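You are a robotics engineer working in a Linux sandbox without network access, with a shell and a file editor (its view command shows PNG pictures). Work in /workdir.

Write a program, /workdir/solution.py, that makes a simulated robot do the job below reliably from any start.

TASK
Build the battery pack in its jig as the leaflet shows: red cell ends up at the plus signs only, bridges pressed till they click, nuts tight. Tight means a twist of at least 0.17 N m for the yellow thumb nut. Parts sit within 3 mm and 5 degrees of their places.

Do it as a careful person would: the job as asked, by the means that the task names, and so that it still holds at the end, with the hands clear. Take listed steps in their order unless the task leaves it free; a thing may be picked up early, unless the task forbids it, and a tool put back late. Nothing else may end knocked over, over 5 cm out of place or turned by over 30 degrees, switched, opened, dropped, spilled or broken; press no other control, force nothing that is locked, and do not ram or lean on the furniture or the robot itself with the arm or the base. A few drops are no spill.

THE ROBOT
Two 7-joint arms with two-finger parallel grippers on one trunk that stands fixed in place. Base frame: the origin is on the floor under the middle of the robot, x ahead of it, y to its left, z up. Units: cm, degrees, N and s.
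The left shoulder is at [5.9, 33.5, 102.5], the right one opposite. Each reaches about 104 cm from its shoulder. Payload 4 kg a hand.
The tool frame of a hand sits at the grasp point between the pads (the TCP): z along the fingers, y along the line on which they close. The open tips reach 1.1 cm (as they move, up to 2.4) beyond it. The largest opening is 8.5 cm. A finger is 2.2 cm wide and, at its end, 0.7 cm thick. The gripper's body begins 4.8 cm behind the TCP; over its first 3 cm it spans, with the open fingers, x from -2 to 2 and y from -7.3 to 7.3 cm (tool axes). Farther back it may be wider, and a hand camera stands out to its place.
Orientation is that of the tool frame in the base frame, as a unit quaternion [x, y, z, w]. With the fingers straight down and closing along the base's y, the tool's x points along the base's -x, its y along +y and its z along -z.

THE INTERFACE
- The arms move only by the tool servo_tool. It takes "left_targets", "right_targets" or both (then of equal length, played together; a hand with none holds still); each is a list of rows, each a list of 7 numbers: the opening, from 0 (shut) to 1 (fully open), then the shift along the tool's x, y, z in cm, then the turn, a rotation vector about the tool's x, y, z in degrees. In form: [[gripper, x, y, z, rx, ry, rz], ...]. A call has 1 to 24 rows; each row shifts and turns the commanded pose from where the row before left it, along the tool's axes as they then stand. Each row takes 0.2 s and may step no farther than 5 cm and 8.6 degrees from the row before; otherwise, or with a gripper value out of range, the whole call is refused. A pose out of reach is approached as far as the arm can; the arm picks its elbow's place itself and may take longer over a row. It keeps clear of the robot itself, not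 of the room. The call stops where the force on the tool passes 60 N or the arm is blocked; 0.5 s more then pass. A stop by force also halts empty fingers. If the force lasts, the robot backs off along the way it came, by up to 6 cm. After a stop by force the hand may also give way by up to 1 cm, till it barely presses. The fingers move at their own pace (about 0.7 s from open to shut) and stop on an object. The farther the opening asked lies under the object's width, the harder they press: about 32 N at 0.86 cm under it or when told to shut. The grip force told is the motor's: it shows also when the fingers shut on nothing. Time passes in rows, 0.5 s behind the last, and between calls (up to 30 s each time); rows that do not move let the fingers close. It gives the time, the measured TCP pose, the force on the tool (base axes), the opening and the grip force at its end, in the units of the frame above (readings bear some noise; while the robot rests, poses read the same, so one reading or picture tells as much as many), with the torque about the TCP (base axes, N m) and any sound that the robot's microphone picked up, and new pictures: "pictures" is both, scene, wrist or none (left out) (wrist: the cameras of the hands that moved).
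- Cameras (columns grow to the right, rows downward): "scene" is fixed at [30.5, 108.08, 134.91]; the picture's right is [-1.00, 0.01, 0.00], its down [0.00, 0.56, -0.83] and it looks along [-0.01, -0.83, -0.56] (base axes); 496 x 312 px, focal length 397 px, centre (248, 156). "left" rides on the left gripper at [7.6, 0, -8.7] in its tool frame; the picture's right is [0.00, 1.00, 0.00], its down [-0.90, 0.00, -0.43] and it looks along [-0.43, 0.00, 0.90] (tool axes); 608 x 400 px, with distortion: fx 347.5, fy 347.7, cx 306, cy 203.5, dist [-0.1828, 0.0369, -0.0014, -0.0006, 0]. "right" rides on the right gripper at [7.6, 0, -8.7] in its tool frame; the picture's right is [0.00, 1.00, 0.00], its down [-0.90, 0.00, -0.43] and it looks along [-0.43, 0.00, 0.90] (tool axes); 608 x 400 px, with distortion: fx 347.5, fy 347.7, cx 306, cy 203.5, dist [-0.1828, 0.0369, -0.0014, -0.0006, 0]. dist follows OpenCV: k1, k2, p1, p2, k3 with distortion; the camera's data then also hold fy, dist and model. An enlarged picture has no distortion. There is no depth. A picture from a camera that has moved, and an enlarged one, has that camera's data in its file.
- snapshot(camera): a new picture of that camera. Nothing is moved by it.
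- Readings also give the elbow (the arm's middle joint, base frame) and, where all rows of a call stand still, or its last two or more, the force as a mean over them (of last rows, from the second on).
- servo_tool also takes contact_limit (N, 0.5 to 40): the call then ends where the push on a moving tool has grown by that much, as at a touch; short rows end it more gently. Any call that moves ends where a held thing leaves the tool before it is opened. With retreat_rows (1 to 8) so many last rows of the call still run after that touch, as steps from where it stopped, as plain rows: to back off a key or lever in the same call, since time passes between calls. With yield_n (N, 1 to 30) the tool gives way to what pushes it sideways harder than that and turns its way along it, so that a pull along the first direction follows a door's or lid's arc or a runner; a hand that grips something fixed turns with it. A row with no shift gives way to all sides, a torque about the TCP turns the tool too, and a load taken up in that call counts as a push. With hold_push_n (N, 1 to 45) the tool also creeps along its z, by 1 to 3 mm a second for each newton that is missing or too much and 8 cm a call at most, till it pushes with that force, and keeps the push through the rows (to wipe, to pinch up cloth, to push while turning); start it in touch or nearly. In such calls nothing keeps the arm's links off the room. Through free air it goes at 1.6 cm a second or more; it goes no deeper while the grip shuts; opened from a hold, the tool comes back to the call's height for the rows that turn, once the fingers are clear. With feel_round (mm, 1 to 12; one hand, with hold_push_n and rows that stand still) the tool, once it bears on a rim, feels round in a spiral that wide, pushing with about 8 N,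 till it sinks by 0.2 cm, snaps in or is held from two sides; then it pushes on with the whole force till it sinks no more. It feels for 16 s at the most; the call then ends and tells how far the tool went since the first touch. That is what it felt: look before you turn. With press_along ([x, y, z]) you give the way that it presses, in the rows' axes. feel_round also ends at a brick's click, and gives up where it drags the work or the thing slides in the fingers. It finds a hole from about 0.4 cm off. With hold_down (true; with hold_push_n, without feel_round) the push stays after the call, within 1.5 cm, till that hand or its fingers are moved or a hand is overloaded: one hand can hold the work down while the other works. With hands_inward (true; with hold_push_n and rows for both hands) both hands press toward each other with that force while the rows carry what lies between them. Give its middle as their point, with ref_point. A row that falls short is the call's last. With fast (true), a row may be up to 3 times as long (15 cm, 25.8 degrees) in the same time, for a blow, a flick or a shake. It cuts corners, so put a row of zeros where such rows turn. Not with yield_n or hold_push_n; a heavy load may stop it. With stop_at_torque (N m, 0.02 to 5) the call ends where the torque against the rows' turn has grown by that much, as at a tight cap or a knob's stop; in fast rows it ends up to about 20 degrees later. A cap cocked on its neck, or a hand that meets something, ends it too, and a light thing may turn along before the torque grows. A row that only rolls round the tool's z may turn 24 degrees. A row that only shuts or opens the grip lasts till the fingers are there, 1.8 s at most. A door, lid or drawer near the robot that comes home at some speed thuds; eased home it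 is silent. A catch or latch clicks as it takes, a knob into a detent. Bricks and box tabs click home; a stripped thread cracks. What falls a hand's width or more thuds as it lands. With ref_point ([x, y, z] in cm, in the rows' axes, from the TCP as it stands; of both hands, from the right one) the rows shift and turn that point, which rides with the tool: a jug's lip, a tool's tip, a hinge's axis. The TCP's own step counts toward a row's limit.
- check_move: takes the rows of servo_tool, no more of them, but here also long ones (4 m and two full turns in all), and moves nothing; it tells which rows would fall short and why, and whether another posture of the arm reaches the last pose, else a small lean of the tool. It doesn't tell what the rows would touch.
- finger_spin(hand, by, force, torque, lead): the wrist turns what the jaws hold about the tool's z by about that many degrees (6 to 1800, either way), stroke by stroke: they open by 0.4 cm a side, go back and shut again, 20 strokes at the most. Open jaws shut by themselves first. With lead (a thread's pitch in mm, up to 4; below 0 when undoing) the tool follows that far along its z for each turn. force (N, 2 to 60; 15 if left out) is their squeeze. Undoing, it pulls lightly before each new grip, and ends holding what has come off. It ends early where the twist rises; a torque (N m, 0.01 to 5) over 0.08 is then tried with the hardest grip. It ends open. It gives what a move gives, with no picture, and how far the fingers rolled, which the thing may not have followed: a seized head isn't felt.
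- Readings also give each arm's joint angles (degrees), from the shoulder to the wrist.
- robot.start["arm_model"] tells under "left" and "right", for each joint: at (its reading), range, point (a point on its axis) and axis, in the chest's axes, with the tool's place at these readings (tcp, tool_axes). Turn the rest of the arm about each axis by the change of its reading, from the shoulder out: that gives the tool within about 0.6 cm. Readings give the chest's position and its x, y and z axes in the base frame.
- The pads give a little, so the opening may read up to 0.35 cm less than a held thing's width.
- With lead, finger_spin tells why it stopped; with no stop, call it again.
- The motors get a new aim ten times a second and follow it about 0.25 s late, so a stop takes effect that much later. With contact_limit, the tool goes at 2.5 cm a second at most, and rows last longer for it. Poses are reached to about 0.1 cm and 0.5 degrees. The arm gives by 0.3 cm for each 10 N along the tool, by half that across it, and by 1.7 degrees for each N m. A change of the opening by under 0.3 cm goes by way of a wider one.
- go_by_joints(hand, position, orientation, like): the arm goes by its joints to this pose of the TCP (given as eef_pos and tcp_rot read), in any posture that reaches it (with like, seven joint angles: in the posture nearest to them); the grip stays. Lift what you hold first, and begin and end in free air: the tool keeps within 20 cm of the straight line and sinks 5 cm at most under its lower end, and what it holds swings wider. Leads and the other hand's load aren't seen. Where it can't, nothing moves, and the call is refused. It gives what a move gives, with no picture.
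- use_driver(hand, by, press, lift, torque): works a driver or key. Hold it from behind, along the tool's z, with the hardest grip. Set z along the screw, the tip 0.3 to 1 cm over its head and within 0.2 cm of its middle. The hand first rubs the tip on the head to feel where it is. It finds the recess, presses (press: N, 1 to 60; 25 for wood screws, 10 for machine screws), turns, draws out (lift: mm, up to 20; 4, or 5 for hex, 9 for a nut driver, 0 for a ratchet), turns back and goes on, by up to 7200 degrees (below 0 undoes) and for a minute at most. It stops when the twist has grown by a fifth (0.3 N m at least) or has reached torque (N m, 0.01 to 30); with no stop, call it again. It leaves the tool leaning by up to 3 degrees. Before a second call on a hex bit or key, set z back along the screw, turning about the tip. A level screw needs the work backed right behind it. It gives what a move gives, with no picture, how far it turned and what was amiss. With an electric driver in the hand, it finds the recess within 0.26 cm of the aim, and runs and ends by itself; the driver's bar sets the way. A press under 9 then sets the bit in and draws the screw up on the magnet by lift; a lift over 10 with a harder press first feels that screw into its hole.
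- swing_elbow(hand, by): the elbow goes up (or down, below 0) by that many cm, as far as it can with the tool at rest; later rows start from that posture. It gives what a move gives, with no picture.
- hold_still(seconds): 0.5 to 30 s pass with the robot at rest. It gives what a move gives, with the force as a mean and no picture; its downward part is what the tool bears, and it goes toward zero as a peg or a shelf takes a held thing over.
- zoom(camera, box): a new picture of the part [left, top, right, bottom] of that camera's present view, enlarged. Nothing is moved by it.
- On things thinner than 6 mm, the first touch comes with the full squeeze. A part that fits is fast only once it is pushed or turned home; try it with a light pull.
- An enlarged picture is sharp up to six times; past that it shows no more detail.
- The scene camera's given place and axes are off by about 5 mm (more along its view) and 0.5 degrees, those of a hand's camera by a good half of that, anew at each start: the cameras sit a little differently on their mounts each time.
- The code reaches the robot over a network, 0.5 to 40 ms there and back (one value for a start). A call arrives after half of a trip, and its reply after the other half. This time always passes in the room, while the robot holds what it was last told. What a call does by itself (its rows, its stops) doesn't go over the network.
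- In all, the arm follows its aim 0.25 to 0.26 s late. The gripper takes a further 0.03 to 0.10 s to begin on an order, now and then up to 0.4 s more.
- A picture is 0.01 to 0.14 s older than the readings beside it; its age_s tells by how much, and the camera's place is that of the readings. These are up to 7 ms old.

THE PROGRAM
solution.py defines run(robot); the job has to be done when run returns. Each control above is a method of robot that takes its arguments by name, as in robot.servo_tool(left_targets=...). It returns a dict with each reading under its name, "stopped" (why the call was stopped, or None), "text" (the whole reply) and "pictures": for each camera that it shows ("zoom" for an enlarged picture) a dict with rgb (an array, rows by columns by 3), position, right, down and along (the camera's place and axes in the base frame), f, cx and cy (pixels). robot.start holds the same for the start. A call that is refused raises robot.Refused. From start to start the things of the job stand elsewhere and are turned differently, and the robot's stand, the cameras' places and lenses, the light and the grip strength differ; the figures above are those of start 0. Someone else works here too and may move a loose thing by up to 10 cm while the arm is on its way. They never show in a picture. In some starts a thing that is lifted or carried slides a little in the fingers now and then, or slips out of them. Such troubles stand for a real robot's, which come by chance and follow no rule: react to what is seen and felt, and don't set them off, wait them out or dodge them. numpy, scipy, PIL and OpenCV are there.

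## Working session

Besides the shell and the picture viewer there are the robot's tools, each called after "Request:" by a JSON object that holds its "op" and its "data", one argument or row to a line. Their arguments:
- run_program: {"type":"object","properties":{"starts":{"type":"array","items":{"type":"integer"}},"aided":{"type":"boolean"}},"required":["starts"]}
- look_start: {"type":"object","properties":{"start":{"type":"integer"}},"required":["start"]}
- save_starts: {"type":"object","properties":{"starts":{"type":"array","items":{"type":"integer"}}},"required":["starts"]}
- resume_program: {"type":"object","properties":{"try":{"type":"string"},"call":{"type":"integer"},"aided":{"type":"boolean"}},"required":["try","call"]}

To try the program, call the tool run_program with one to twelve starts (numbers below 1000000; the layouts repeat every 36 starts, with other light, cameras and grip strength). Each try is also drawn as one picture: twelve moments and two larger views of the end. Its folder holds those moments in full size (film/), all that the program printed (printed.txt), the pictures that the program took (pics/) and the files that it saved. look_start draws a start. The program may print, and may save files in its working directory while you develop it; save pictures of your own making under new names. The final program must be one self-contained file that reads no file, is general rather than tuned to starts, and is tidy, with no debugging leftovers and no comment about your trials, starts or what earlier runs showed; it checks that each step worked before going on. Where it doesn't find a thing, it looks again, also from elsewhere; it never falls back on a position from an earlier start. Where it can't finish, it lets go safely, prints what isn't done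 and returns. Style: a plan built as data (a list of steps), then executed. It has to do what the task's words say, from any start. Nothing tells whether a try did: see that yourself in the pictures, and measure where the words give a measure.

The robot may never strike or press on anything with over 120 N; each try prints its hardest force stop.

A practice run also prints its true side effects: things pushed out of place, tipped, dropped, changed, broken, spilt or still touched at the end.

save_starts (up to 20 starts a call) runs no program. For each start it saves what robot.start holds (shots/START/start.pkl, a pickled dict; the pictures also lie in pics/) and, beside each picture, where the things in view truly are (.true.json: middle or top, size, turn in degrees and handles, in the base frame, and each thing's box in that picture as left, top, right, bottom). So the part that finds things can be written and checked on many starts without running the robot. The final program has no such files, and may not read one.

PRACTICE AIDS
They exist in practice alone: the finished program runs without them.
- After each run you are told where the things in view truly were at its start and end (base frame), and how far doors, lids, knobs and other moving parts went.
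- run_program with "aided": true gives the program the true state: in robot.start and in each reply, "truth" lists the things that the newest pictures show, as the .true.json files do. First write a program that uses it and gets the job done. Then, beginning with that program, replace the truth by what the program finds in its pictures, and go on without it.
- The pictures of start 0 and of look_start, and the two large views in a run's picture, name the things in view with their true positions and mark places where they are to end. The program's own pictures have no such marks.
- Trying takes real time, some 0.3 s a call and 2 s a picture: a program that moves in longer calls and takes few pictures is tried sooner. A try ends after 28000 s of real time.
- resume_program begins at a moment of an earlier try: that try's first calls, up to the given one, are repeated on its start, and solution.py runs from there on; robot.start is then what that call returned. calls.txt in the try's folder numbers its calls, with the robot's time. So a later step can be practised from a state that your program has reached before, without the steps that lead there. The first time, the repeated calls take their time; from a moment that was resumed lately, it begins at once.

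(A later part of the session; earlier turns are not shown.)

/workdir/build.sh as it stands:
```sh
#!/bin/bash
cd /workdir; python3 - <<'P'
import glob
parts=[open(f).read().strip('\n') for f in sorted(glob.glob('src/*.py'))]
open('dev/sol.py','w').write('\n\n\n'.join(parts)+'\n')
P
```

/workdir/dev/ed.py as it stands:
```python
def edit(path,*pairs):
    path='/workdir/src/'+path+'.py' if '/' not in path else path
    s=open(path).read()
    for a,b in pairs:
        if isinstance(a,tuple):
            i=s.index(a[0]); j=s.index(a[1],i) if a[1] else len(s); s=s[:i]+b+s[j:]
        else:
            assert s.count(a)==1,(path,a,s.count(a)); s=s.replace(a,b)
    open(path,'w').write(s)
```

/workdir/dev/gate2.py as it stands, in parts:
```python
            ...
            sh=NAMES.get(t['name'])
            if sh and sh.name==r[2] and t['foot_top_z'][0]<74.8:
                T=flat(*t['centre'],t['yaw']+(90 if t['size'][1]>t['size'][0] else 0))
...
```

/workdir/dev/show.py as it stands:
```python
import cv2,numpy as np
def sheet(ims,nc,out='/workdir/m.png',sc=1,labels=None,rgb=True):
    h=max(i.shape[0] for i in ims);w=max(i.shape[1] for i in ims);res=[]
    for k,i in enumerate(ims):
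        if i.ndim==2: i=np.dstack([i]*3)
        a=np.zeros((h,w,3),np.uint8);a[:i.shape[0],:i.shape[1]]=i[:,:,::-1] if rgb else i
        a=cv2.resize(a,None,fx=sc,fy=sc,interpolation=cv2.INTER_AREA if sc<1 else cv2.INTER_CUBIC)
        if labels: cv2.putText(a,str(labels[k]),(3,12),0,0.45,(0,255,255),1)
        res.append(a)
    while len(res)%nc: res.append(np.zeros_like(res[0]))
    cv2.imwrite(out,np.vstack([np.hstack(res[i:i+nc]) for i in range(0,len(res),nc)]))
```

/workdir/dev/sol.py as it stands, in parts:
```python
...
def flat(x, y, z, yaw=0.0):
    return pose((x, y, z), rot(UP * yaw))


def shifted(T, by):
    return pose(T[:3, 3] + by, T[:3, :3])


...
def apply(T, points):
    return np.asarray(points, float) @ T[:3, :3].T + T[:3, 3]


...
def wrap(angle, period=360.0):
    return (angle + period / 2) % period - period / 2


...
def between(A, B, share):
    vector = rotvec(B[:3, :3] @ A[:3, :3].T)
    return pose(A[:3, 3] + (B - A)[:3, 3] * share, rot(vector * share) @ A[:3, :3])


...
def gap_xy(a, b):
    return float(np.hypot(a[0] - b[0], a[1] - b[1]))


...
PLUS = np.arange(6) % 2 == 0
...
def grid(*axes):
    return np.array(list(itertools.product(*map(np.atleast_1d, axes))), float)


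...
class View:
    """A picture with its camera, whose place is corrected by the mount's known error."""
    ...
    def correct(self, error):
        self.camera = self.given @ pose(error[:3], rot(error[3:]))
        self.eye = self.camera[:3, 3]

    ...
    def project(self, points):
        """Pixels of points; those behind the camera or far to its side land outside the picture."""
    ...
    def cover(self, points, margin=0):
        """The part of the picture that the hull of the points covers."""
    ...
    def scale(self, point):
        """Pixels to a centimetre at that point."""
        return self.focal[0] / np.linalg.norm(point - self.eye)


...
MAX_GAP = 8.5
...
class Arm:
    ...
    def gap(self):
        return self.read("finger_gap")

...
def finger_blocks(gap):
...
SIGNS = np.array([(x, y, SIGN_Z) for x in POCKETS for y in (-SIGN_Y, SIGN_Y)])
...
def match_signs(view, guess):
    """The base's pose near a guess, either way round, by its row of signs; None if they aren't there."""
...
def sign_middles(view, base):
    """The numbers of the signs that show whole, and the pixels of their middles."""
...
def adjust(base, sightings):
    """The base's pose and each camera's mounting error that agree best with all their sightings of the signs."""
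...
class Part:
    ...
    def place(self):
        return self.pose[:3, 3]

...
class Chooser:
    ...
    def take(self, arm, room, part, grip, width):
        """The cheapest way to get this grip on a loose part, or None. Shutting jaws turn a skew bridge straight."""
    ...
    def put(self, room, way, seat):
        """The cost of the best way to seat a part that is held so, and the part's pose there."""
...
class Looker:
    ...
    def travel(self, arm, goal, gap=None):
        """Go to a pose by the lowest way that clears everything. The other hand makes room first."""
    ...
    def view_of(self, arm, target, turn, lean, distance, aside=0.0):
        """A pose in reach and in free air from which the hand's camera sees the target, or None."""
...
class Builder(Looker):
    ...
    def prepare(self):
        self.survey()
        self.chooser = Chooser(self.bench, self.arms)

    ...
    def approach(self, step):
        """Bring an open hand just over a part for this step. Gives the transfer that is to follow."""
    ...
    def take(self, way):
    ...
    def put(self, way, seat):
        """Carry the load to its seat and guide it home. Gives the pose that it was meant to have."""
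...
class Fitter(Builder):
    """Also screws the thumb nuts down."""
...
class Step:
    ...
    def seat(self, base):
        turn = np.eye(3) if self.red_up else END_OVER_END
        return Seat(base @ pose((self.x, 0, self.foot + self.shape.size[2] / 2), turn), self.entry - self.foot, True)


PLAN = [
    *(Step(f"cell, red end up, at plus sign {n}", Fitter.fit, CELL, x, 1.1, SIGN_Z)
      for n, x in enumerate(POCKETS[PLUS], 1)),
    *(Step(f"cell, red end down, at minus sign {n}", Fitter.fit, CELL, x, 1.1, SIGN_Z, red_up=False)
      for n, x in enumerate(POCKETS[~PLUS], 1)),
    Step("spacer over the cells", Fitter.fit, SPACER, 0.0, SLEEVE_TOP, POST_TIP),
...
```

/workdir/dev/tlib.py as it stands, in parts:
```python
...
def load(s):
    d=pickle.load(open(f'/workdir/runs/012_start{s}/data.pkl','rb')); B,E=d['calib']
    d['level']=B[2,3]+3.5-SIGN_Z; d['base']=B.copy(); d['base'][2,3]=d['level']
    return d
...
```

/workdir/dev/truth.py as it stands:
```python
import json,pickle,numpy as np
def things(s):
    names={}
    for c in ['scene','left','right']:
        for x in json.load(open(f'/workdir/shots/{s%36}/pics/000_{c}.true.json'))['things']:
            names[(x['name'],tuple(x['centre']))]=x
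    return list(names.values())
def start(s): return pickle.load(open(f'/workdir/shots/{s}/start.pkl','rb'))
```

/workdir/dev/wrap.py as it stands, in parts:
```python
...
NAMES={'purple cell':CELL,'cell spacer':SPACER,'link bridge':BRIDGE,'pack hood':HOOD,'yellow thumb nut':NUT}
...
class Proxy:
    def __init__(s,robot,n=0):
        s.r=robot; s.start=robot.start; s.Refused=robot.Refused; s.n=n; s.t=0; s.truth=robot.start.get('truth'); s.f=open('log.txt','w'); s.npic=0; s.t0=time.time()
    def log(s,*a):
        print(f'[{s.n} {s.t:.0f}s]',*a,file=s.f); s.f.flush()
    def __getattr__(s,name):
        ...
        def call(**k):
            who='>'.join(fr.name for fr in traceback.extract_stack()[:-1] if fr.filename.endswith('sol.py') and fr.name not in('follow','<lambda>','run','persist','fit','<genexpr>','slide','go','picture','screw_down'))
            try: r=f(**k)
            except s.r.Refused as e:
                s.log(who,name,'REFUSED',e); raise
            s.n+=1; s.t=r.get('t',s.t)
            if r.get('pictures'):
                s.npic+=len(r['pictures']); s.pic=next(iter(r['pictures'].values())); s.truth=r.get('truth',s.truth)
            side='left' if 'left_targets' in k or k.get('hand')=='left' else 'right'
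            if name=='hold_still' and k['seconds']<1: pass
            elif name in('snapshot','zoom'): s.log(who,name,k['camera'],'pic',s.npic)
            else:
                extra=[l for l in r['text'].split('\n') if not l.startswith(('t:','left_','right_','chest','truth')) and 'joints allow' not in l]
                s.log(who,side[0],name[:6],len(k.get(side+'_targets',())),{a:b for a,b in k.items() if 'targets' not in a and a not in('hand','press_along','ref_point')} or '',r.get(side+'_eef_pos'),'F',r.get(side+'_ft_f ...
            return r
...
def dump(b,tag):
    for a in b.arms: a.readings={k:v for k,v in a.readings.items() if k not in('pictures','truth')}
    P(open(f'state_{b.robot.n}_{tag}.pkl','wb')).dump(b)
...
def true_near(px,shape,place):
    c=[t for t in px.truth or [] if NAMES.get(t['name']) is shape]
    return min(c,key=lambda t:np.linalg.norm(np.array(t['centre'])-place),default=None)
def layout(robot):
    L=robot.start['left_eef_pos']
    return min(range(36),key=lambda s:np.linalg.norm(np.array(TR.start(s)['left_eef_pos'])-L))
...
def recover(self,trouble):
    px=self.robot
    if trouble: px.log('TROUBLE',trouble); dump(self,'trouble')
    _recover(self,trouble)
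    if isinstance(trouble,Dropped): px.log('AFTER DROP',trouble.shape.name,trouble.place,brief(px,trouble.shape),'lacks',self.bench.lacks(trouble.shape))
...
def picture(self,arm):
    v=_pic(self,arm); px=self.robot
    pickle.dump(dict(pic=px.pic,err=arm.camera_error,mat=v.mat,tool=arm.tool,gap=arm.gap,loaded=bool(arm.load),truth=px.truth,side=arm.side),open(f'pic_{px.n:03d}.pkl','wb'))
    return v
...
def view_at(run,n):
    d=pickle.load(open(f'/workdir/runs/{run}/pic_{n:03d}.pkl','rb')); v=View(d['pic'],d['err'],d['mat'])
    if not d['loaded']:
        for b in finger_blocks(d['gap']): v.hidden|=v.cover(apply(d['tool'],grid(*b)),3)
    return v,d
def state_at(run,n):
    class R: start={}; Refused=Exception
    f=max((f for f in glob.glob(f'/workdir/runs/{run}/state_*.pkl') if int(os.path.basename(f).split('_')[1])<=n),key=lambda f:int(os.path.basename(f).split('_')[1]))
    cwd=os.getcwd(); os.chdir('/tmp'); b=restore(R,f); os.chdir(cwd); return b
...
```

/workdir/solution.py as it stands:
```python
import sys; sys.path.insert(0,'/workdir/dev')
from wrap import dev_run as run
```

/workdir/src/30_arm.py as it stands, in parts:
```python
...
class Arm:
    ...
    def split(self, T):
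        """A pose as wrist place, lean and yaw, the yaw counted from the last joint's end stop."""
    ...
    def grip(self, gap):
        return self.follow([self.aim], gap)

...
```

```bash
cd /workdir; cat > /tmp/a.py <<'E'
import sys; sys.path.insert(0,'/workdir/dev')
from wrap import *
def adj(base,sightings,losses,fixz=None,**kw):
    def moved(x): return shifted(base, x[:3]) @ flat(0, 0, 0, x[3])
    def misses(x):
        found = [x[4:] / 0.25]
        for error, camera in zip(x[4:].reshape(-1, 6), sightings):
            for view, numbers, pixels in camera:
                view.correct(error)
                found.append((view.project(apply(moved(x), SIGNS[numbers])) - pixels).ravel() / view.scale(base[:3, 3]) / 0.02)
        return np.concatenate(found)
    x = np.zeros(4 + 6 * len(sightings))
    for loss in losses:
        r=least_squares(misses, x, loss=loss,**kw); x=r.x
    C=np.linalg.inv(r.jac.T@r.jac)
    print('  ',losses,r.nfev,r.status,'cost %.1f'%r.cost,moved(x)[:3,3],*x[4:].reshape(-1,6),'sd',np.sqrt(np.diag(C))[:10]); return x
for run in ('019_start52','019_start50','019_start46'):
    out=pickle.load(open(f'/workdir/runs/{run}/exp.pkl','rb')); b=state_at(run,1000); base=shifted(b.bench.base,(0.4,-0.3,0.3))@flat(0,0,0,1)
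    SS=[]
    for a in b.arms:
            S=[]
            for d in out[9:]:
                if d['side']!=a.side or d['wait']!=0.5: continue
                v=View(d['pic'])
                for bl in finger_blocks(d['gap']): v.hidden|=v.cover(apply(d['tool'],grid(*bl)),3)
                m=match_signs(v,base)
                if m is None: continue
                nums,px=sign_middles(v,m)
                if len(nums)>4: S.append((v,nums,px))
            SS.append(S)
    print(run,[len(S) for S in SS])
    for ls in (['soft_l1'],['linear','soft_l1','cauchy']): adj(base,SS,ls)
    for S in SS: adj(base,[S],['linear','soft_l1','cauchy'])
E
python3 /tmp/a.py
```

```text
019_start52 [5, 5]
   ['soft_l1'] 15 2 cost 83.3 [61.49 -2.82 74.11] [-0.25  0.17  0.16 -0.1   0.16 -0.11] [ 0.35  0.02 -0.01 -0.4  -0.29 -0.06] sd [0.   0.   0.01 0.04 0.03 0.03 0.02 0.05 0.05 0.03]
   ['linear', 'soft_l1', 'cauchy'] 11 2 cost 52.5 [61.49 -2.82 74.12] [-0.24  0.17  0.15 -0.09  0.14 -0.14] [ 0.3   0.01  0.01 -0.42 -0.2  -0.07] sd [0.   0.   0.02 0.04 0.04 0.03 0.02 0.05 0.07 0.03]
   ['linear', 'soft_l1', 'cauchy'] 5 2 cost 17.7 [61.47 -2.84 74.21] [-0.12  0.2   0.06 -0.09 -0.07 -0.14] sd [0.01 0.   0.03 0.06 0.05 0.03 0.03 0.05 0.08 0.03]
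   ['linear', 'soft_l1', 'cauchy'] 6 2 cost 21.1 [61.48 -2.8  74.14] [ 0.32  0.04 -0.03 -0.38 -0.25 -0.06] sd [0.01 0.01 0.03 0.07 0.05 0.03 0.03 0.05 0.09 0.03]
019_start50 [5, 5]
   ['soft_l1'] 17 2 cost 85.2 [ 57.94 -13.4   74.42] [ 0.33  0.02 -0.64 -0.18 -0.57  0.13] [ 0.13  0.09  0.6  -0.15  0.54  0.08] sd [0.   0.   0.01 0.04 0.03 0.03 0.02 0.05 0.06 0.03]
   ['linear', 'soft_l1', 'cauchy'] 11 2 cost 58.7 [ 57.94 -13.4   74.42] [ 0.33  0.06 -0.63 -0.11 -0.58  0.1 ] [ 0.17  0.09  0.61 -0.16  0.47  0.07] sd [0.   0.   0.02 0.04 0.04 0.04 0.02 0.06 0.07 0.03]
   ['linear', 'soft_l1', 'cauchy'] 4 2 cost 9.8 [ 57.96 -13.37  74.22] [ 0.02 -0.1  -0.43 -0.27 -0.02  0.26] sd [0.   0.   0.03 0.05 0.05 0.03 0.03 0.05 0.08 0.03]
   ['linear', 'soft_l1', 'cauchy'] 7 2 cost 15.7 [ 57.96 -13.42  74.37] [ 0.18  0.04  0.65 -0.19  0.43  0.06] sd [0.01 0.01 0.04 0.06 0.06 0.03 0.03 0.05 0.11 0.03]
019_start46 [5, 6]
   ['soft_l1'] 14 2 cost 126.0 [45.48 31.48 74.3 ] [-0.13  0.32  0.24 -0.06 -0.1   0.06] [ 0.03  0.05  0.03  0.34 -0.45 -0.42] sd [0.   0.   0.02 0.05 0.03 0.02 0.02 0.05 0.06 0.03]
   ['linear', 'soft_l1', 'cauchy'] 12 2 cost 73.3 [45.49 31.48 74.29] [-0.19  0.32  0.24 -0.04  0.    0.07] [ 0.06  0.06  0.06  0.35 -0.52 -0.4 ] sd [0.01 0.01 0.02 0.06 0.03 0.03 0.02 0.05 0.06 0.03]
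   ['linear', 'soft_l1', 'cauchy'] 4 2 cost 11.0 [45.52 31.5  74.22] [-0.17  0.3   0.31 -0.03 -0.02  0.05] sd [0.01 0.01 0.03 0.05 0.04 0.03 0.03 0.05 0.06 0.03]
   ['linear', 'soft_l1', 'cauchy'] 6 2 cost 17.5 [45.45 31.49 73.8 ] [ 0.02 -0.22  0.49  0.   -0.49  0.66] sd [0.01 0.   0.1  0.32 0.06 0.06 0.11 0.09 0.11 0.31]
```

```bash
cd /workdir; cat > /tmp/e.py <<'E'
import sys; sys.path.insert(0,'/workdir/dev')
from ed import edit
edit('42_base',(("def adjust(",None),'''def adjust(base, sightings):
    """For each hand's sightings of the signs: the base's pose in that arm's terms, and its camera's error."""
    def unpack(x):
        return [(shifted(base, x[:3] + own[:3]) @ flat(0, 0, 0, x[3] + own[3]), own[4:])
                for own in x[4:].reshape(-1, len(ARM_DOUBTS))]

    def misses(x):
        found = [x[4:] / np.tile(ARM_DOUBTS, len(sightings))]
        for (T, error), hand in zip(unpack(x), sightings):
            for view, numbers, pixels in hand:
                view.correct(error)
                found.append((view.project(apply(T, SIGNS[numbers])) - pixels).ravel() / view.scale(T[:3, 3]) / 0.02)
        return np.concatenate(found)

    x = np.zeros(4 + len(ARM_DOUBTS) * len(sightings))
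    for loss in ("soft_l1", "cauchy"):
        x = least_squares(misses, x, loss=loss).x
    return unpack(x)
'''),("SIGN_IS_PLUS = np.repeat(PLUS, 2)\n","""SIGN_IS_PLUS = np.repeat(PLUS, 2)
# how far an arm's idea of the base's place and turn may be off, and its camera's place and turn
ARM_DOUBTS = np.array([0.1, 0.1, 0.05, 0.06] + [0.25] * 6)
"""))
edit('30_arm',("self.mat_colour = None","self.base = self.mat_colour = None"))
edit('70_looking',
("""        self.bench.base, errors = adjust(self.bench.base, sightings)
        for arm, error in zip(self.arms, errors):
            arm.camera_error = error
""","""        for arm, found in zip(self.arms, adjust(self.bench.base, sightings)):
            arm.base, arm.camera_error = found
        self.bench.base = between(self.arms[0].base, self.arms[1].base, 0.5)
"""))
edit('80_building',("self.put(way, way.seat)","self.put(way, step.seat(way.arm.base) if way.seat.on_pack else way.seat)"))
E
python3 /tmp/e.py; ./build.sh; sed -i 's/^    for ls in.*/    for B,e in adjust(base,SS): print(B[:3,3],"%.2f"%heading(B[:3,0]),e)/; /for S in SS: adj/d' /tmp/a.py; python3 /tmp/a.py
```

```text
019_start52 [5, 5]
[61.47 -2.83 74.2 ] -135.01 [-0.12  0.2   0.06 -0.09 -0.06 -0.13]
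[61.48 -2.8  74.15] -135.08 [ 0.3   0.04 -0.04 -0.39 -0.2  -0.07]
019_start50 [5, 5]
[ 57.96 -13.37  74.23] -135.00 [ 0.02 -0.09 -0.44 -0.27 -0.04  0.26]
[ 57.96 -13.42  74.35] -134.96 [ 0.21  0.04  0.66 -0.2   0.38  0.06]
019_start46 [5, 6]
[45.52 31.5  74.21] -89.98 [-0.17  0.3   0.32 -0.02 -0.02  0.05]
[45.46 31.49 74.03] -90.10 [-0.06 -0.1   0.26  0.2  -0.32 -0.14]
```

```bash
cd /workdir
cat > /tmp/e.py <<'E'
import sys; sys.path.insert(0,'/workdir/dev')
from ed import edit
edit('/workdir/dev/wrap.py',
("            try: r=f(**k)\n","""            fake=False
            if name=='servo_tool' and s.drop is not None and who.endswith('put>travel') and 'set_aside' not in who:
                key=[a for a in k if 'targets' in a][0]; rows=[list(x) for x in k[key]]; i=int(s.drop*len(rows)); s.drop=None; fake=True
                rows=rows[:min(i+3,22)]
                while len(rows)<i+3 and len(rows)<22: rows.append([0.0]*7)
                for x in rows[-3:]: x[0]=(s.gap[key[:-8]]+0.8)/8.5
                k[key]=rows+[[0.0]*7]; s.log('FAKE DROP at row',i)
            try: r=f(**k)
"""),
("            s.n+=1; s.t=r.get('t',s.t)\n","""            s.n+=1; s.t=r.get('t',s.t)
            for h in s.gap: s.gap[h]=r.get(h+'_finger_gap',s.gap[h])
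            if fake: r=dict(r); r['stopped']='the held thing left the tool'; r['text']+='\\nthe held thing left the tool; the commanded pose is now the measured one'
"""),
("s.npic=0;","s.npic=0; s.drop=None; s.gap={'left':0,'right':0};"))
E
python3 /tmp/e.py; cat > dev/dropexp.py <<'E'
import sys; sys.path.insert(0,'/workdir/dev')
from wrap import *
def run(robot):
    px=Proxy(robot); f=Fitter(px); f.prepare(); rng=np.random.default_rng(int(abs(robot.start['left_eef_pos'][0])*1000)); dump(f,'prep')
    known={}
    def note():
        for t in px.truth:
            if t['name'] in NAMES: yield t
    steps=[s for s in PLAN if s.action is Fitter.fit]
    order=[7,11,10,0,8,3,12,6,9,1,4]
    for i in order:
        st=steps[i]
        try:
            way=f.approach(st); src=way.part.place.copy()
            px.snapshot(camera='scene'); before=list(note())+[dict(centre=p.place) for p in f.bench.loose]
            f.take(way); px.drop=rng.uniform(0.1,0.95)
            try: f.put(way,way.seat)
            except Dropped as d: place=d.place
            else: continue
            arm=way.arm; px.hold_still(seconds=3); arm.grip(MAX_GAP)
            T=f.view_of(arm,np.array([*place[:2],74.2]),180,0,40)
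            if T is not None: f.travel(arm,T); f.picture(arm)
            c=list(note()); px.snapshot(camera='scene'); c+=list(note())
            c=[t for t in c if NAMES[t['name']] is st.shape and (all(np.linalg.norm(np.array(t['centre'])-u['centre'])>0.6 for u in before) or np.linalg.norm(np.array(t['centre'])-src)<0.6)]
            if not c: px.log('RESULT',st.shape.name,'unseen',place); continue
            t=c[0]; ns=[]
            for turn in (180,90,270):
                for a in sorted(f.arms,key=lambda a:a is not arm):
                    T=f.view_of(a,np.array(t['centre']),turn,0,26)
                    if T is not None:
                        f.travel(a,T,MAX_GAP); f.picture(a); ns.append(px.n); break
            t=true_near(px,st.shape,np.array(t['centre'])) or t
            px.log('RESULT',st.shape.name,'from z %.0f'%place[2],'off %.1f'%gap_xy(place,t['centre']),t['centre'],t['yaw'],'tilt',t['tilt'],t['foot_top_z'],ns)
            pickle.dump((st.shape.name,t,ns,place),open(f'drop_{px.n:03d}.pkl','wb')); dump(f,'dropped')
        except (Trouble,px.Refused) as e:
            px.log('ERR',e); px.drop=None
            try: f.recover(None)
            except Exception as e: px.log('ERR2',e); return
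E
printf "import sys; sys.path.insert(0,'/workdir/dev')\nfrom dropexp import run\n" > solution.py; ./build.sh; python3 -c "import solution"
```

```text
(no output)
```

Request:
{"op": "run_program", "data": {
  "starts": [46,51,42,53,54,55],
  "aided": true
}}

```text
start 46: the program ran to its end; ended at 500 s after 335 calls; force stops 0; side effects: pack nut1 on the floor; picture: runs/020_start46/film.png
truly, at the start (base frame, cm): purple cell middle [39.9, 57.1, 77.4], turned 15.0 degrees; purple cell middle [32.5, 54.0, 77.8], turned -90.0 degrees; purple cell middle [38.2, 41.6, 77.4], turned 43.0 degrees; purple cell middle [32.5, 48.4, 77.8], turned -90.0 degrees; purple cell middle [26.5, 43.1, 77.4], turned 6.0 degrees; purple cell middle [32.5, 45.6, 77.8], turned -90.0 degrees; cell spacer middle [28.1, 17.8, 74.7], turned -90.0 degrees; pack hood middle [35.5, 24.5, 75.1], turned 81.0 degrees; link bridge middle [54.0, 39.0, 74.9], turned 44.0 degrees; link bridge middle [58.5, 54.9, 74.9], turned 21.0 degrees; link bridge middle [51.8, 45.6, 74.9], turned -119.0 degrees; yellow thumb nut middle [35.1, 6.2, 74.9], turned 24.0 degrees; yellow thumb nut middle [52.3, 16.7, 74.9], turned -128.0 degrees; pack base middle [45.5, 31.5, 79.9], turned -90.0 degrees; leaflet middle [70.7, 28.7, 87.5], turned -83.0 degrees
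truly, at the end (base frame, cm): purple cell middle [39.9, 57.1, 77.4], turned 15.0 degrees; purple cell middle [32.5, 54.0, 77.8], turned -90.0 degrees; purple cell middle [49.8, 40.8, 75.1], turned 0.0 degrees; purple cell middle [42.8, 46.4, 75.1], turned -22.0 degrees; purple cell middle [26.5, 43.1, 77.4], turned 6.0 degrees; purple cell middle [45.1, 44.8, 75.1], turned 139.0 degrees; cell spacer middle [26.8, 17.7, 74.7], turned -97.0 degrees; pack hood middle [36.1, 25.0, 75.1], turned 83.0 degrees; link bridge middle [55.3, 37.9, 74.9], turned 98.0 degrees; link bridge middle [58.2, 53.5, 74.9], turned 12.0 degrees; link bridge middle [46.6, 33.5, 78.5], turned -90.0 degrees; yellow thumb nut middle [30.1, 10.7, 74.9], turned 16.0 degrees; yellow thumb nut middle [61.8, -24.7, 1.2], turned -90.0 degrees; pack base middle [45.5, 31.5, 79.9], turned -90.0 degrees; leaflet middle [70.7, 28.7, 87.5], turned -83.0 degrees; brown return box left side middle [29.3, -77.8, 74.1], turned to 0.0 degrees (shut 90.0, open 0.0)
truly, parts that move: brown return box left back ear turns from 90 (shut) to 0 (open) degrees: 0 at the start, 0 to 0 on the way, 0 at the end; brown return box left side turns from 90 (shut) to 0 (open) degrees: 0 at the start, 0 to 0 on the way, 0 at the end; brown return box left front ear turns from 90 (shut) to 0 (open) degrees: -0 at the start, -0 to -0 on the way, -0 at the end; brown return box left lid wing turns from 90 (shut) to 0 (open) degrees: 0 at the start, 0 to 0 on the way, 0 at the end

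start 51: the program ran to its end; ended at 551 s after 363 calls; force stops 0; side effects: none; picture: runs/020_start51/film.png
truly, at the start (base frame, cm): purple cell middle [35.3, 15.4, 77.2], turned -36.0 degrees; purple cell middle [37.5, 9.0, 77.8], turned -90.0 degrees; purple cell middle [42.9, -0.9, 77.4], turned 40.0 degrees; purple cell middle [37.5, 3.4, 77.8], turned -90.0 degrees; purple cell middle [43.6, -9.8, 77.4], turned 32.0 degrees; purple cell middle [37.5, 0.6, 77.8], turned -90.0 degrees; cell spacer middle [29.0, 0.4, 74.7], turned 100.0 degrees; pack hood middle [36.7, -24.6, 75.1], turned 70.0 degrees; link bridge middle [57.8, 3.5, 74.9], turned -91.0 degrees; link bridge middle [51.8, 10.3, 74.9], turned 158.0 degrees; link bridge middle [58.8, 16.7, 74.7], turned -18.0 degrees; yellow thumb nut middle [51.5, -27.6, 74.9], turned -21.0 degrees; yellow thumb nut middle [57.3, -17.7, 74.9], turned -145.0 degrees; pack base middle [50.5, -13.5, 79.9], turned -90.0 degrees; amplifier board middle [59.9, 40.5, 77.3], turned -90.0 degrees; dome tweeter middle [68.5, 41.5, 75.3], turned -90.0 degrees
truly, at the end (base frame, cm): purple cell middle [35.3, 15.4, 77.2], turned -36.0 degrees; purple cell middle [52.2, -11.5, 78.7], turned -91.0 degrees; purple cell middle [46.4, 17.2, 74.9], turned -11.0 degrees; purple cell middle [37.5, 3.4, 77.8], turned -90.0 degrees; purple cell middle [38.7, -8.7, 75.1], turned 88.0 degrees; purple cell middle [47.4, -26.1, 75.1], turned 31.0 degrees; cell spacer middle [28.9, 0.4, 74.7], turned 104.0 degrees; pack hood middle [42.4, -15.7, 75.1], turned 75.0 degrees; link bridge middle [57.8, 3.5, 74.9], turned -91.0 degrees; link bridge middle [49.4, -18.4, 78.8], turned -32.0 degrees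; link bridge middle [50.2, -14.6, 78.5], turned -92.0 degrees; yellow thumb nut middle [50.5, -21.4, 85.3], turned 4.0 degrees; yellow thumb nut middle [57.0, -24.1, 75.4], turned 176.0 degrees; pack base middle [50.5, -13.5, 79.9], turned -90.0 degrees

start 42: the program ran to its end; ended at 504 s after 335 calls; force stops 0; side effects: pack cell4 on the floor; pack nut1 on the floor; picture: runs/020_start42/film.png
truly, at the start (base frame, cm): purple cell middle [61.3, 6.4, 77.4], turned -98.0 degrees; purple cell middle [64.7, 18.7, 77.8], turned -135.0 degrees; purple cell middle [57.9, 3.6, 77.4], turned -77.0 degrees; purple cell middle [60.7, 14.8, 77.8], turned -135.0 degrees; purple cell middle [42.3, 10.0, 77.4], turned 83.0 degrees; purple cell middle [58.8, 12.8, 77.8], turned -135.0 degrees; cell spacer middle [37.5, -3.9, 74.7], turned 42.0 degrees; pack hood middle [42.6, -11.8, 75.1], turned -128.0 degrees; link bridge middle [76.6, 14.3, 74.9], turned -84.0 degrees; link bridge middle [74.2, 0.1, 74.9], turned 174.0 degrees; link bridge middle [85.4, -2.2, 74.9], turned 124.0 degrees; yellow thumb nut middle [60.4, -15.9, 74.9], turned 77.0 degrees; yellow thumb nut middle [57.1, -22.0, 74.9], turned -62.0 degrees; leaflet middle [74.8, -28.6, 87.5], turned -135.0 degrees; pack base middle [58.0, -6.4, 79.9], turned -135.0 degrees
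truly, at the end (base frame, cm): purple cell middle [41.9, 7.3, 75.1], turned -115.0 degrees; purple cell middle [83.3, -1.7, 75.1], turned 178.0 degrees; purple cell middle [57.9, 3.8, 77.4], turned -81.0 degrees; purple cell middle [60.7, 14.8, 77.8], turned -135.0 degrees; purple cell middle [71.9, -18.6, 0.9], turned 48.0 degrees; purple cell middle [58.8, 12.8, 77.8], turned -135.0 degrees; cell spacer middle [37.4, -3.6, 74.7], turned 42.0 degrees; pack hood middle [42.4, -11.4, 75.1], turned -133.0 degrees; link bridge middle [59.8, -4.0, 78.5], turned -119.0 degrees; link bridge middle [72.0, -1.4, 74.9], turned 180.0 degrees; link bridge middle [86.0, -2.3, 74.9], turned 113.0 degrees; yellow thumb nut middle [60.2, -12.7, 74.9], turned 82.0 degrees; yellow thumb nut middle [16.6, -114.7, 1.2], turned 164.0 degrees; pack base middle [57.9, -6.4, 79.9], turned -135.0 degrees

start 53: the program ran to its end; ended at 511 s after 343 calls; force stops 0; side effects: pack cell2 on the floor; picture: runs/020_start53/film.png
truly, at the start (base frame, cm): purple cell middle [63.0, 23.2, 77.4], turned 60.0 degrees; purple cell middle [68.2, 22.3, 77.8], turned -135.0 degrees; purple cell middle [55.4, 7.5, 77.4], turned 17.0 degrees; purple cell middle [64.3, 18.3, 77.8], turned -135.0 degrees; purple cell middle [63.9, 10.7, 77.4], turned 40.0 degrees; purple cell middle [62.3, 16.3, 77.8], turned -135.0 degrees; cell spacer middle [42.0, 5.5, 74.7], turned -150.0 degrees; pack hood middle [47.3, -3.6, 75.1], turned -139.0 degrees; link bridge middle [72.2, 17.9, 74.9], turned 79.0 degrees; link bridge middle [74.0, 8.3, 74.9], turned -110.0 degrees; link bridge middle [79.1, 12.2, 74.9], turned -47.0 degrees; yellow thumb nut middle [51.8, -15.5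, 74.9], turned 129.0 degrees; yellow thumb nut middle [49.9, -11.1, 74.9], turned -142.0 degrees; pack base middle [61.5, -2.8, 79.9], turned -135.0 degrees; leaflet middle [81.9, -22.6, 87.5], turned -126.0 degrees
truly, at the end (base frame, cm): purple cell middle [63.0, 23.2, 77.4], turned 60.0 degrees; purple cell middle [66.1, 11.1, 77.4], turned -160.0 degrees; purple cell middle [64.3, 18.3, 77.8], turned -135.0 degrees; purple cell middle [64.1, 10.9, 77.4], turned 45.0 degrees; purple cell middle [67.2, 9.4, 75.1], turned 98.0 degrees; cell spacer middle [57.0, 0.1, 76.2], turned -134.0 degrees; pack hood middle [47.5, -3.9, 75.1], turned -147.0 degrees; link bridge middle [72.5, 18.0, 74.9], turned 87.0 degrees; link bridge middle [72.8, 8.9, 74.9], turned -119.0 degrees; link bridge middle [79.1, 12.2, 74.9], turned -47.0 degrees; yellow thumb nut middle [63.6, -1.8, 78.5], turned 150.0 degrees; yellow thumb nut middle [48.1, -8.6, 75.4], turned 149.0 degrees; pack base middle [61.5, -2.9, 79.9], turned -135.0 degrees; leaflet middle [81.9, -22.6, 87.5], turned -126.0 degrees

start 54: the program ran to its end; ended at 525 s after 350 calls; force stops 0; side effects: none; picture: runs/020_start54/film.png
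truly, at the start (base frame, cm): purple cell middle [63.7, 28.4, 77.4], turned 98.0 degrees; purple cell middle [71.8, 25.8, 77.8], turned -135.0 degrees; purple cell middle [51.8, 10.6, 77.4], turned 141.0 degrees; purple cell middle [67.8, 21.8, 77.8], turned -135.0 degrees; purple cell middle [59.8, 11.6, 77.4], turned -156.0 degrees; purple cell middle [65.8, 19.9, 77.8], turned -135.0 degrees; cell spacer middle [41.3, 1.0, 74.7], turned -123.0 degrees; pack hood middle [53.0, -2.6, 75.1], turned -138.0 degrees; link bridge middle [67.0, 13.1, 74.9], turned -32.0 degrees; link bridge middle [75.6, 17.6, 74.9], turned -153.0 degrees; link bridge middle [88.7, 18.5, 74.7], turned -155.0 degrees; yellow thumb nut middle [61.6, -13.8, 74.9], turned 48.0 degrees; yellow thumb nut middle [53.9, -17.3, 74.9], turned -162.0 degrees; pack base middle [65.1, 0.7, 79.9], turned -135.0 degrees; leaflet middle [84.6, -20.9, 87.5], turned -129.0 degrees
truly, at the end (base frame, cm): purple cell middle [63.7, 28.4, 77.4], turned 98.0 degrees; purple cell middle [77.5, 32.6, 74.9], turned 143.0 degrees; purple cell middle [30.0, -2.0, 75.1], turned -156.0 degrees; purple cell middle [67.8, 21.8, 77.8], turned -135.0 degrees; purple cell middle [57.1, 11.7, 75.1], turned -88.0 degrees; purple cell middle [75.1, -1.9, 75.1], turned 23.0 degrees; cell spacer middle [50.9, 2.1, 74.7], turned -118.0 degrees; pack hood middle [54.6, -1.1, 75.1], turned -116.0 degrees; link bridge middle [65.5, 8.9, 74.9], turned 60.0 degrees; link bridge middle [75.4, 17.7, 74.9], turned -154.0 degrees; link bridge middle [88.7, 18.5, 74.7], turned -155.0 degrees; yellow thumb nut middle [60.5, -9.9, 75.0], turned 59.0 degrees; yellow thumb nut middle [68.9, 4.7, 78.3], turned -164.0 degrees;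 pack base middle [65.0, 0.7, 79.9], turned -135.0 degrees; leaflet middle [84.6, -20.9, 87.5], turned -129.0 degrees

start 55: the program ran to its end; ended at 522 s after 348 calls; force stops 0; side effects: pack cell5 on the floor; picture: runs/020_start55/film.png
truly, at the start (base frame, cm): purple cell middle [72.6, 10.2, 77.4], turned 28.0 degrees; purple cell middle [68.2, 22.3, 77.8], turned -135.0 degrees; purple cell middle [59.7, 3.9, 77.4], turned 130.0 degrees; purple cell middle [64.3, 18.3, 77.8], turned -135.0 degrees; purple cell middle [60.7, 8.7, 77.4], turned -150.0 degrees; purple cell middle [62.3, 16.3, 77.8], turned -135.0 degrees; cell spacer middle [39.6, 3.1, 74.7], turned -144.0 degrees; pack hood middle [47.0, -3.0, 75.1], turned -123.0 degrees; link bridge middle [76.9, 19.9, 74.9], turned -161.0 degrees; link bridge middle [80.6, 14.7, 74.9], turned -178.0 degrees; link bridge middle [83.3, 0.3, 74.9], turned -113.0 degrees; yellow thumb nut middle [65.2, -19.2, 74.9], turned 134.0 degrees; yellow thumb nut middle [71.4, -12.1, 74.9], turned 25.0 degrees; pack base middle [61.5, -2.8, 79.9], turned -135.0 degrees
truly, at the end (base frame, cm): purple cell middle [71.7, 10.4, 77.4], turned 19.0 degrees; purple cell middle [68.2, 22.3, 77.8], turned -135.0 degrees; purple cell middle [73.6, -3.9, 75.1], turned 59.0 degrees; purple cell middle [64.3, 18.3, 77.8], turned -135.0 degrees; purple cell middle [60.0, 8.7, 76.5], turned -139.0 degrees; cell spacer middle [41.9, 3.0, 74.7], turned -129.0 degrees; pack hood middle [46.7, -3.4, 75.1], turned -113.0 degrees; link bridge middle [67.9, 9.8, 75.2], turned -4.0 degrees; link bridge middle [66.3, -21.3, 75.2], turned -136.0 degrees; link bridge middle [83.3, 0.3, 74.9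], turned -113.0 degrees; yellow thumb nut middle [65.1, -19.2, 74.9], turned 134.0 degrees; yellow thumb nut middle [71.5, -12.2, 74.9], turned 36.0 degrees; pack base middle [61.5, -2.8, 79.9], turned -135.0 degrees
```

```bash
cd /workdir; for d in runs/020_*; do echo == $d $(grep -h ' prep ' $d/log.txt); grep -hE 'RESULT|ERR' $d/log.txt | cut -d' ' -f4- | sed -E 's/, /,/g; s/\[[0-9]+,[0-9]+,[0-9]+\]$//; s/from z //; s/\[[0-9.-]+,[0-9.-]+,([0-9.]+)\] [0-9.-]+/z\1/; s/ \[[0-9.]+,[0-9.]+\] *$//' | tr '\n' ';'; echo; done; cat > /tmp/a.py <<'E'
import sys; sys.path.insert(0,'/workdir/dev')
from wrap import *
from show import sheet
ims=[];lab=[]
for f in sorted(glob.glob('/workdir/runs/020_*/drop_*.pkl')):
    name,t,ns,place=pickle.load(open(f,'rb')); run=f.split('/')[3]
    if not ns or (t['tilt']<5 and t['foot_top_z'][0]<74.4) or (name=='cell' and t['foot_top_z'][1]<76.6): continue
    for n in ns[:2]:
        v,d=view_at(run,n); c=v.project(np.array(t['centre'])); R=int(v.scale(np.array(t['centre']))*(11 if name in('spacer','hood') else 4.5))
        ims.append(cv2.resize(cv2.getRectSubPix(v.rgb,(2*R,2*R),tuple(c)),(170,170),interpolation=cv2.INTER_CUBIC)); lab.append(f"{run[9:]}/{n} t{t['tilt']} z{t['centre'][2]}")
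sheet(ims,8,labels=lab)
E
python3 /tmp/a.py
```

```text
== runs/020_start42
bridge 90 off 4.3 z74.9 tilt 0;nut 90 off 8.0 z74.9 tilt 0;hood 88 off 0.4 z75.1 tilt 0;cell 86 off 12.3 z75.1 tilt 90;bridge 90 off 3.2 z74.9 tilt 0;cell 88 off 23.0 z75.1 tilt 90;nut 90 off 108.7 z1.2 tilt 90 [-0.1,2.4] [];spacer 88 off 0.4 z74.7 tilt 0;bridge 90 off 7.6 z78.5 tilt 0;cell 89 off 4.0 z77.4 tilt 0;cell 94 off 7.0 z75.1 tilt 90;
== runs/020_start46
bridge 90 off 5.9 z74.9 tilt 0;nut 87 off 50.7 z1.2 tilt 90 [-0.5,2.8] [];hood 90 off 6.9 z75.1 tilt 0;cell 90 off 6.4 z75.1 tilt 90;bridge 89 off 2.3 z78.5 tilt 0;cell 89 off 7.7 z75.1 tilt 90;nut 90 off 19.9 z75.4 tilt 137;spacer 90 off 10.1 z74.7 tilt 0;bridge 90 off 5.6 z74.9 tilt 0;cell 98 off 2.2 z75.1 tilt 90;cell 89 off 11.7 z75.1 tilt 90;
== runs/020_start51
bridge 90 off 3.5 z74.9 tilt 0;nut 90 off 15.7 z75.4 tilt 90;hood 90 off 8.5 z75.1 tilt 0;cell 94 off 2.8 z75.1 tilt 90;bridge 88 off 0.3 z78.5 tilt 8;cell 87 off 2.2 z78.7 tilt 90;nut 90 off 0.1 z85.3 tilt 0;spacer 86 off 5.0 z74.7 tilt 0;bridge 89 off 1.1 z78.8 tilt 90;cell 94 off 12.4 z74.9 tilt 90;cell 88 off 32.3 z74.9 tilt 90;
== runs/020_start53
bridge 90 off 1.1 z74.9 tilt 0;nut 90 off 5.7 z78.5 tilt 0;hood 89 off 3.8 z75.1 tilt 0;cell 94 off 7.6 z77.4 tilt 0;bridge 88 off 0.1 z74.9 tilt 0;cell 93 off 3.6 z77.4 tilt 180;nut 90 off 7.6 z75.4 tilt 90;spacer 90 off 5.7 z76.2 tilt 165;bridge 90 off 4.9 z74.9 tilt 0;cell 89 off 49.8 z0.9 tilt 90 [-0.1,1.9] [];cell 89 off 13.7 z75.1 tilt 90;
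== runs/020_start54
bridge 90 off 0.3 z74.9 tilt 0;nut 90 off 2.4 z78.3 tilt 28;hood 90 off 7.1 z75.1 tilt 0;cell 94 off 3.7 z75.1 tilt 90;bridge 90 off 1.3 z74.9 tilt 0;cell 93 off 19.9 z74.9 tilt 90;nut 90 off 5.1 z75.0 tilt 12;spacer 90 off 9.7 z74.7 tilt 0;bridge 90 off 11.9 z74.9 tilt 0;cell 89 off 27.2 z75.1 tilt 90;cell 87 off 10.9 z75.1 tilt 90;
== runs/020_start55
bridge 90 off 8.6 z74.7 tilt 0;nut 86 off 4.5 z74.9 tilt 0;hood 90 off 7.4 z75.1 tilt 0;cell 93 off 1.1 z81.0 tilt 0;bridge 93 off 18.9 z75.2 tilt 90;cell 89 off 8.5 z76.3 tilt 66;the fingers can't get round the nut;spacer 89 off 9.2 z74.7 tilt 0;bridge 90 off 13.0 z75.2 tilt 90;cell 94 off 4.3 z77.4 tilt 0;cell 82 off 17.3 z0.9 tilt 90 [-0.3,2.1] [];
```

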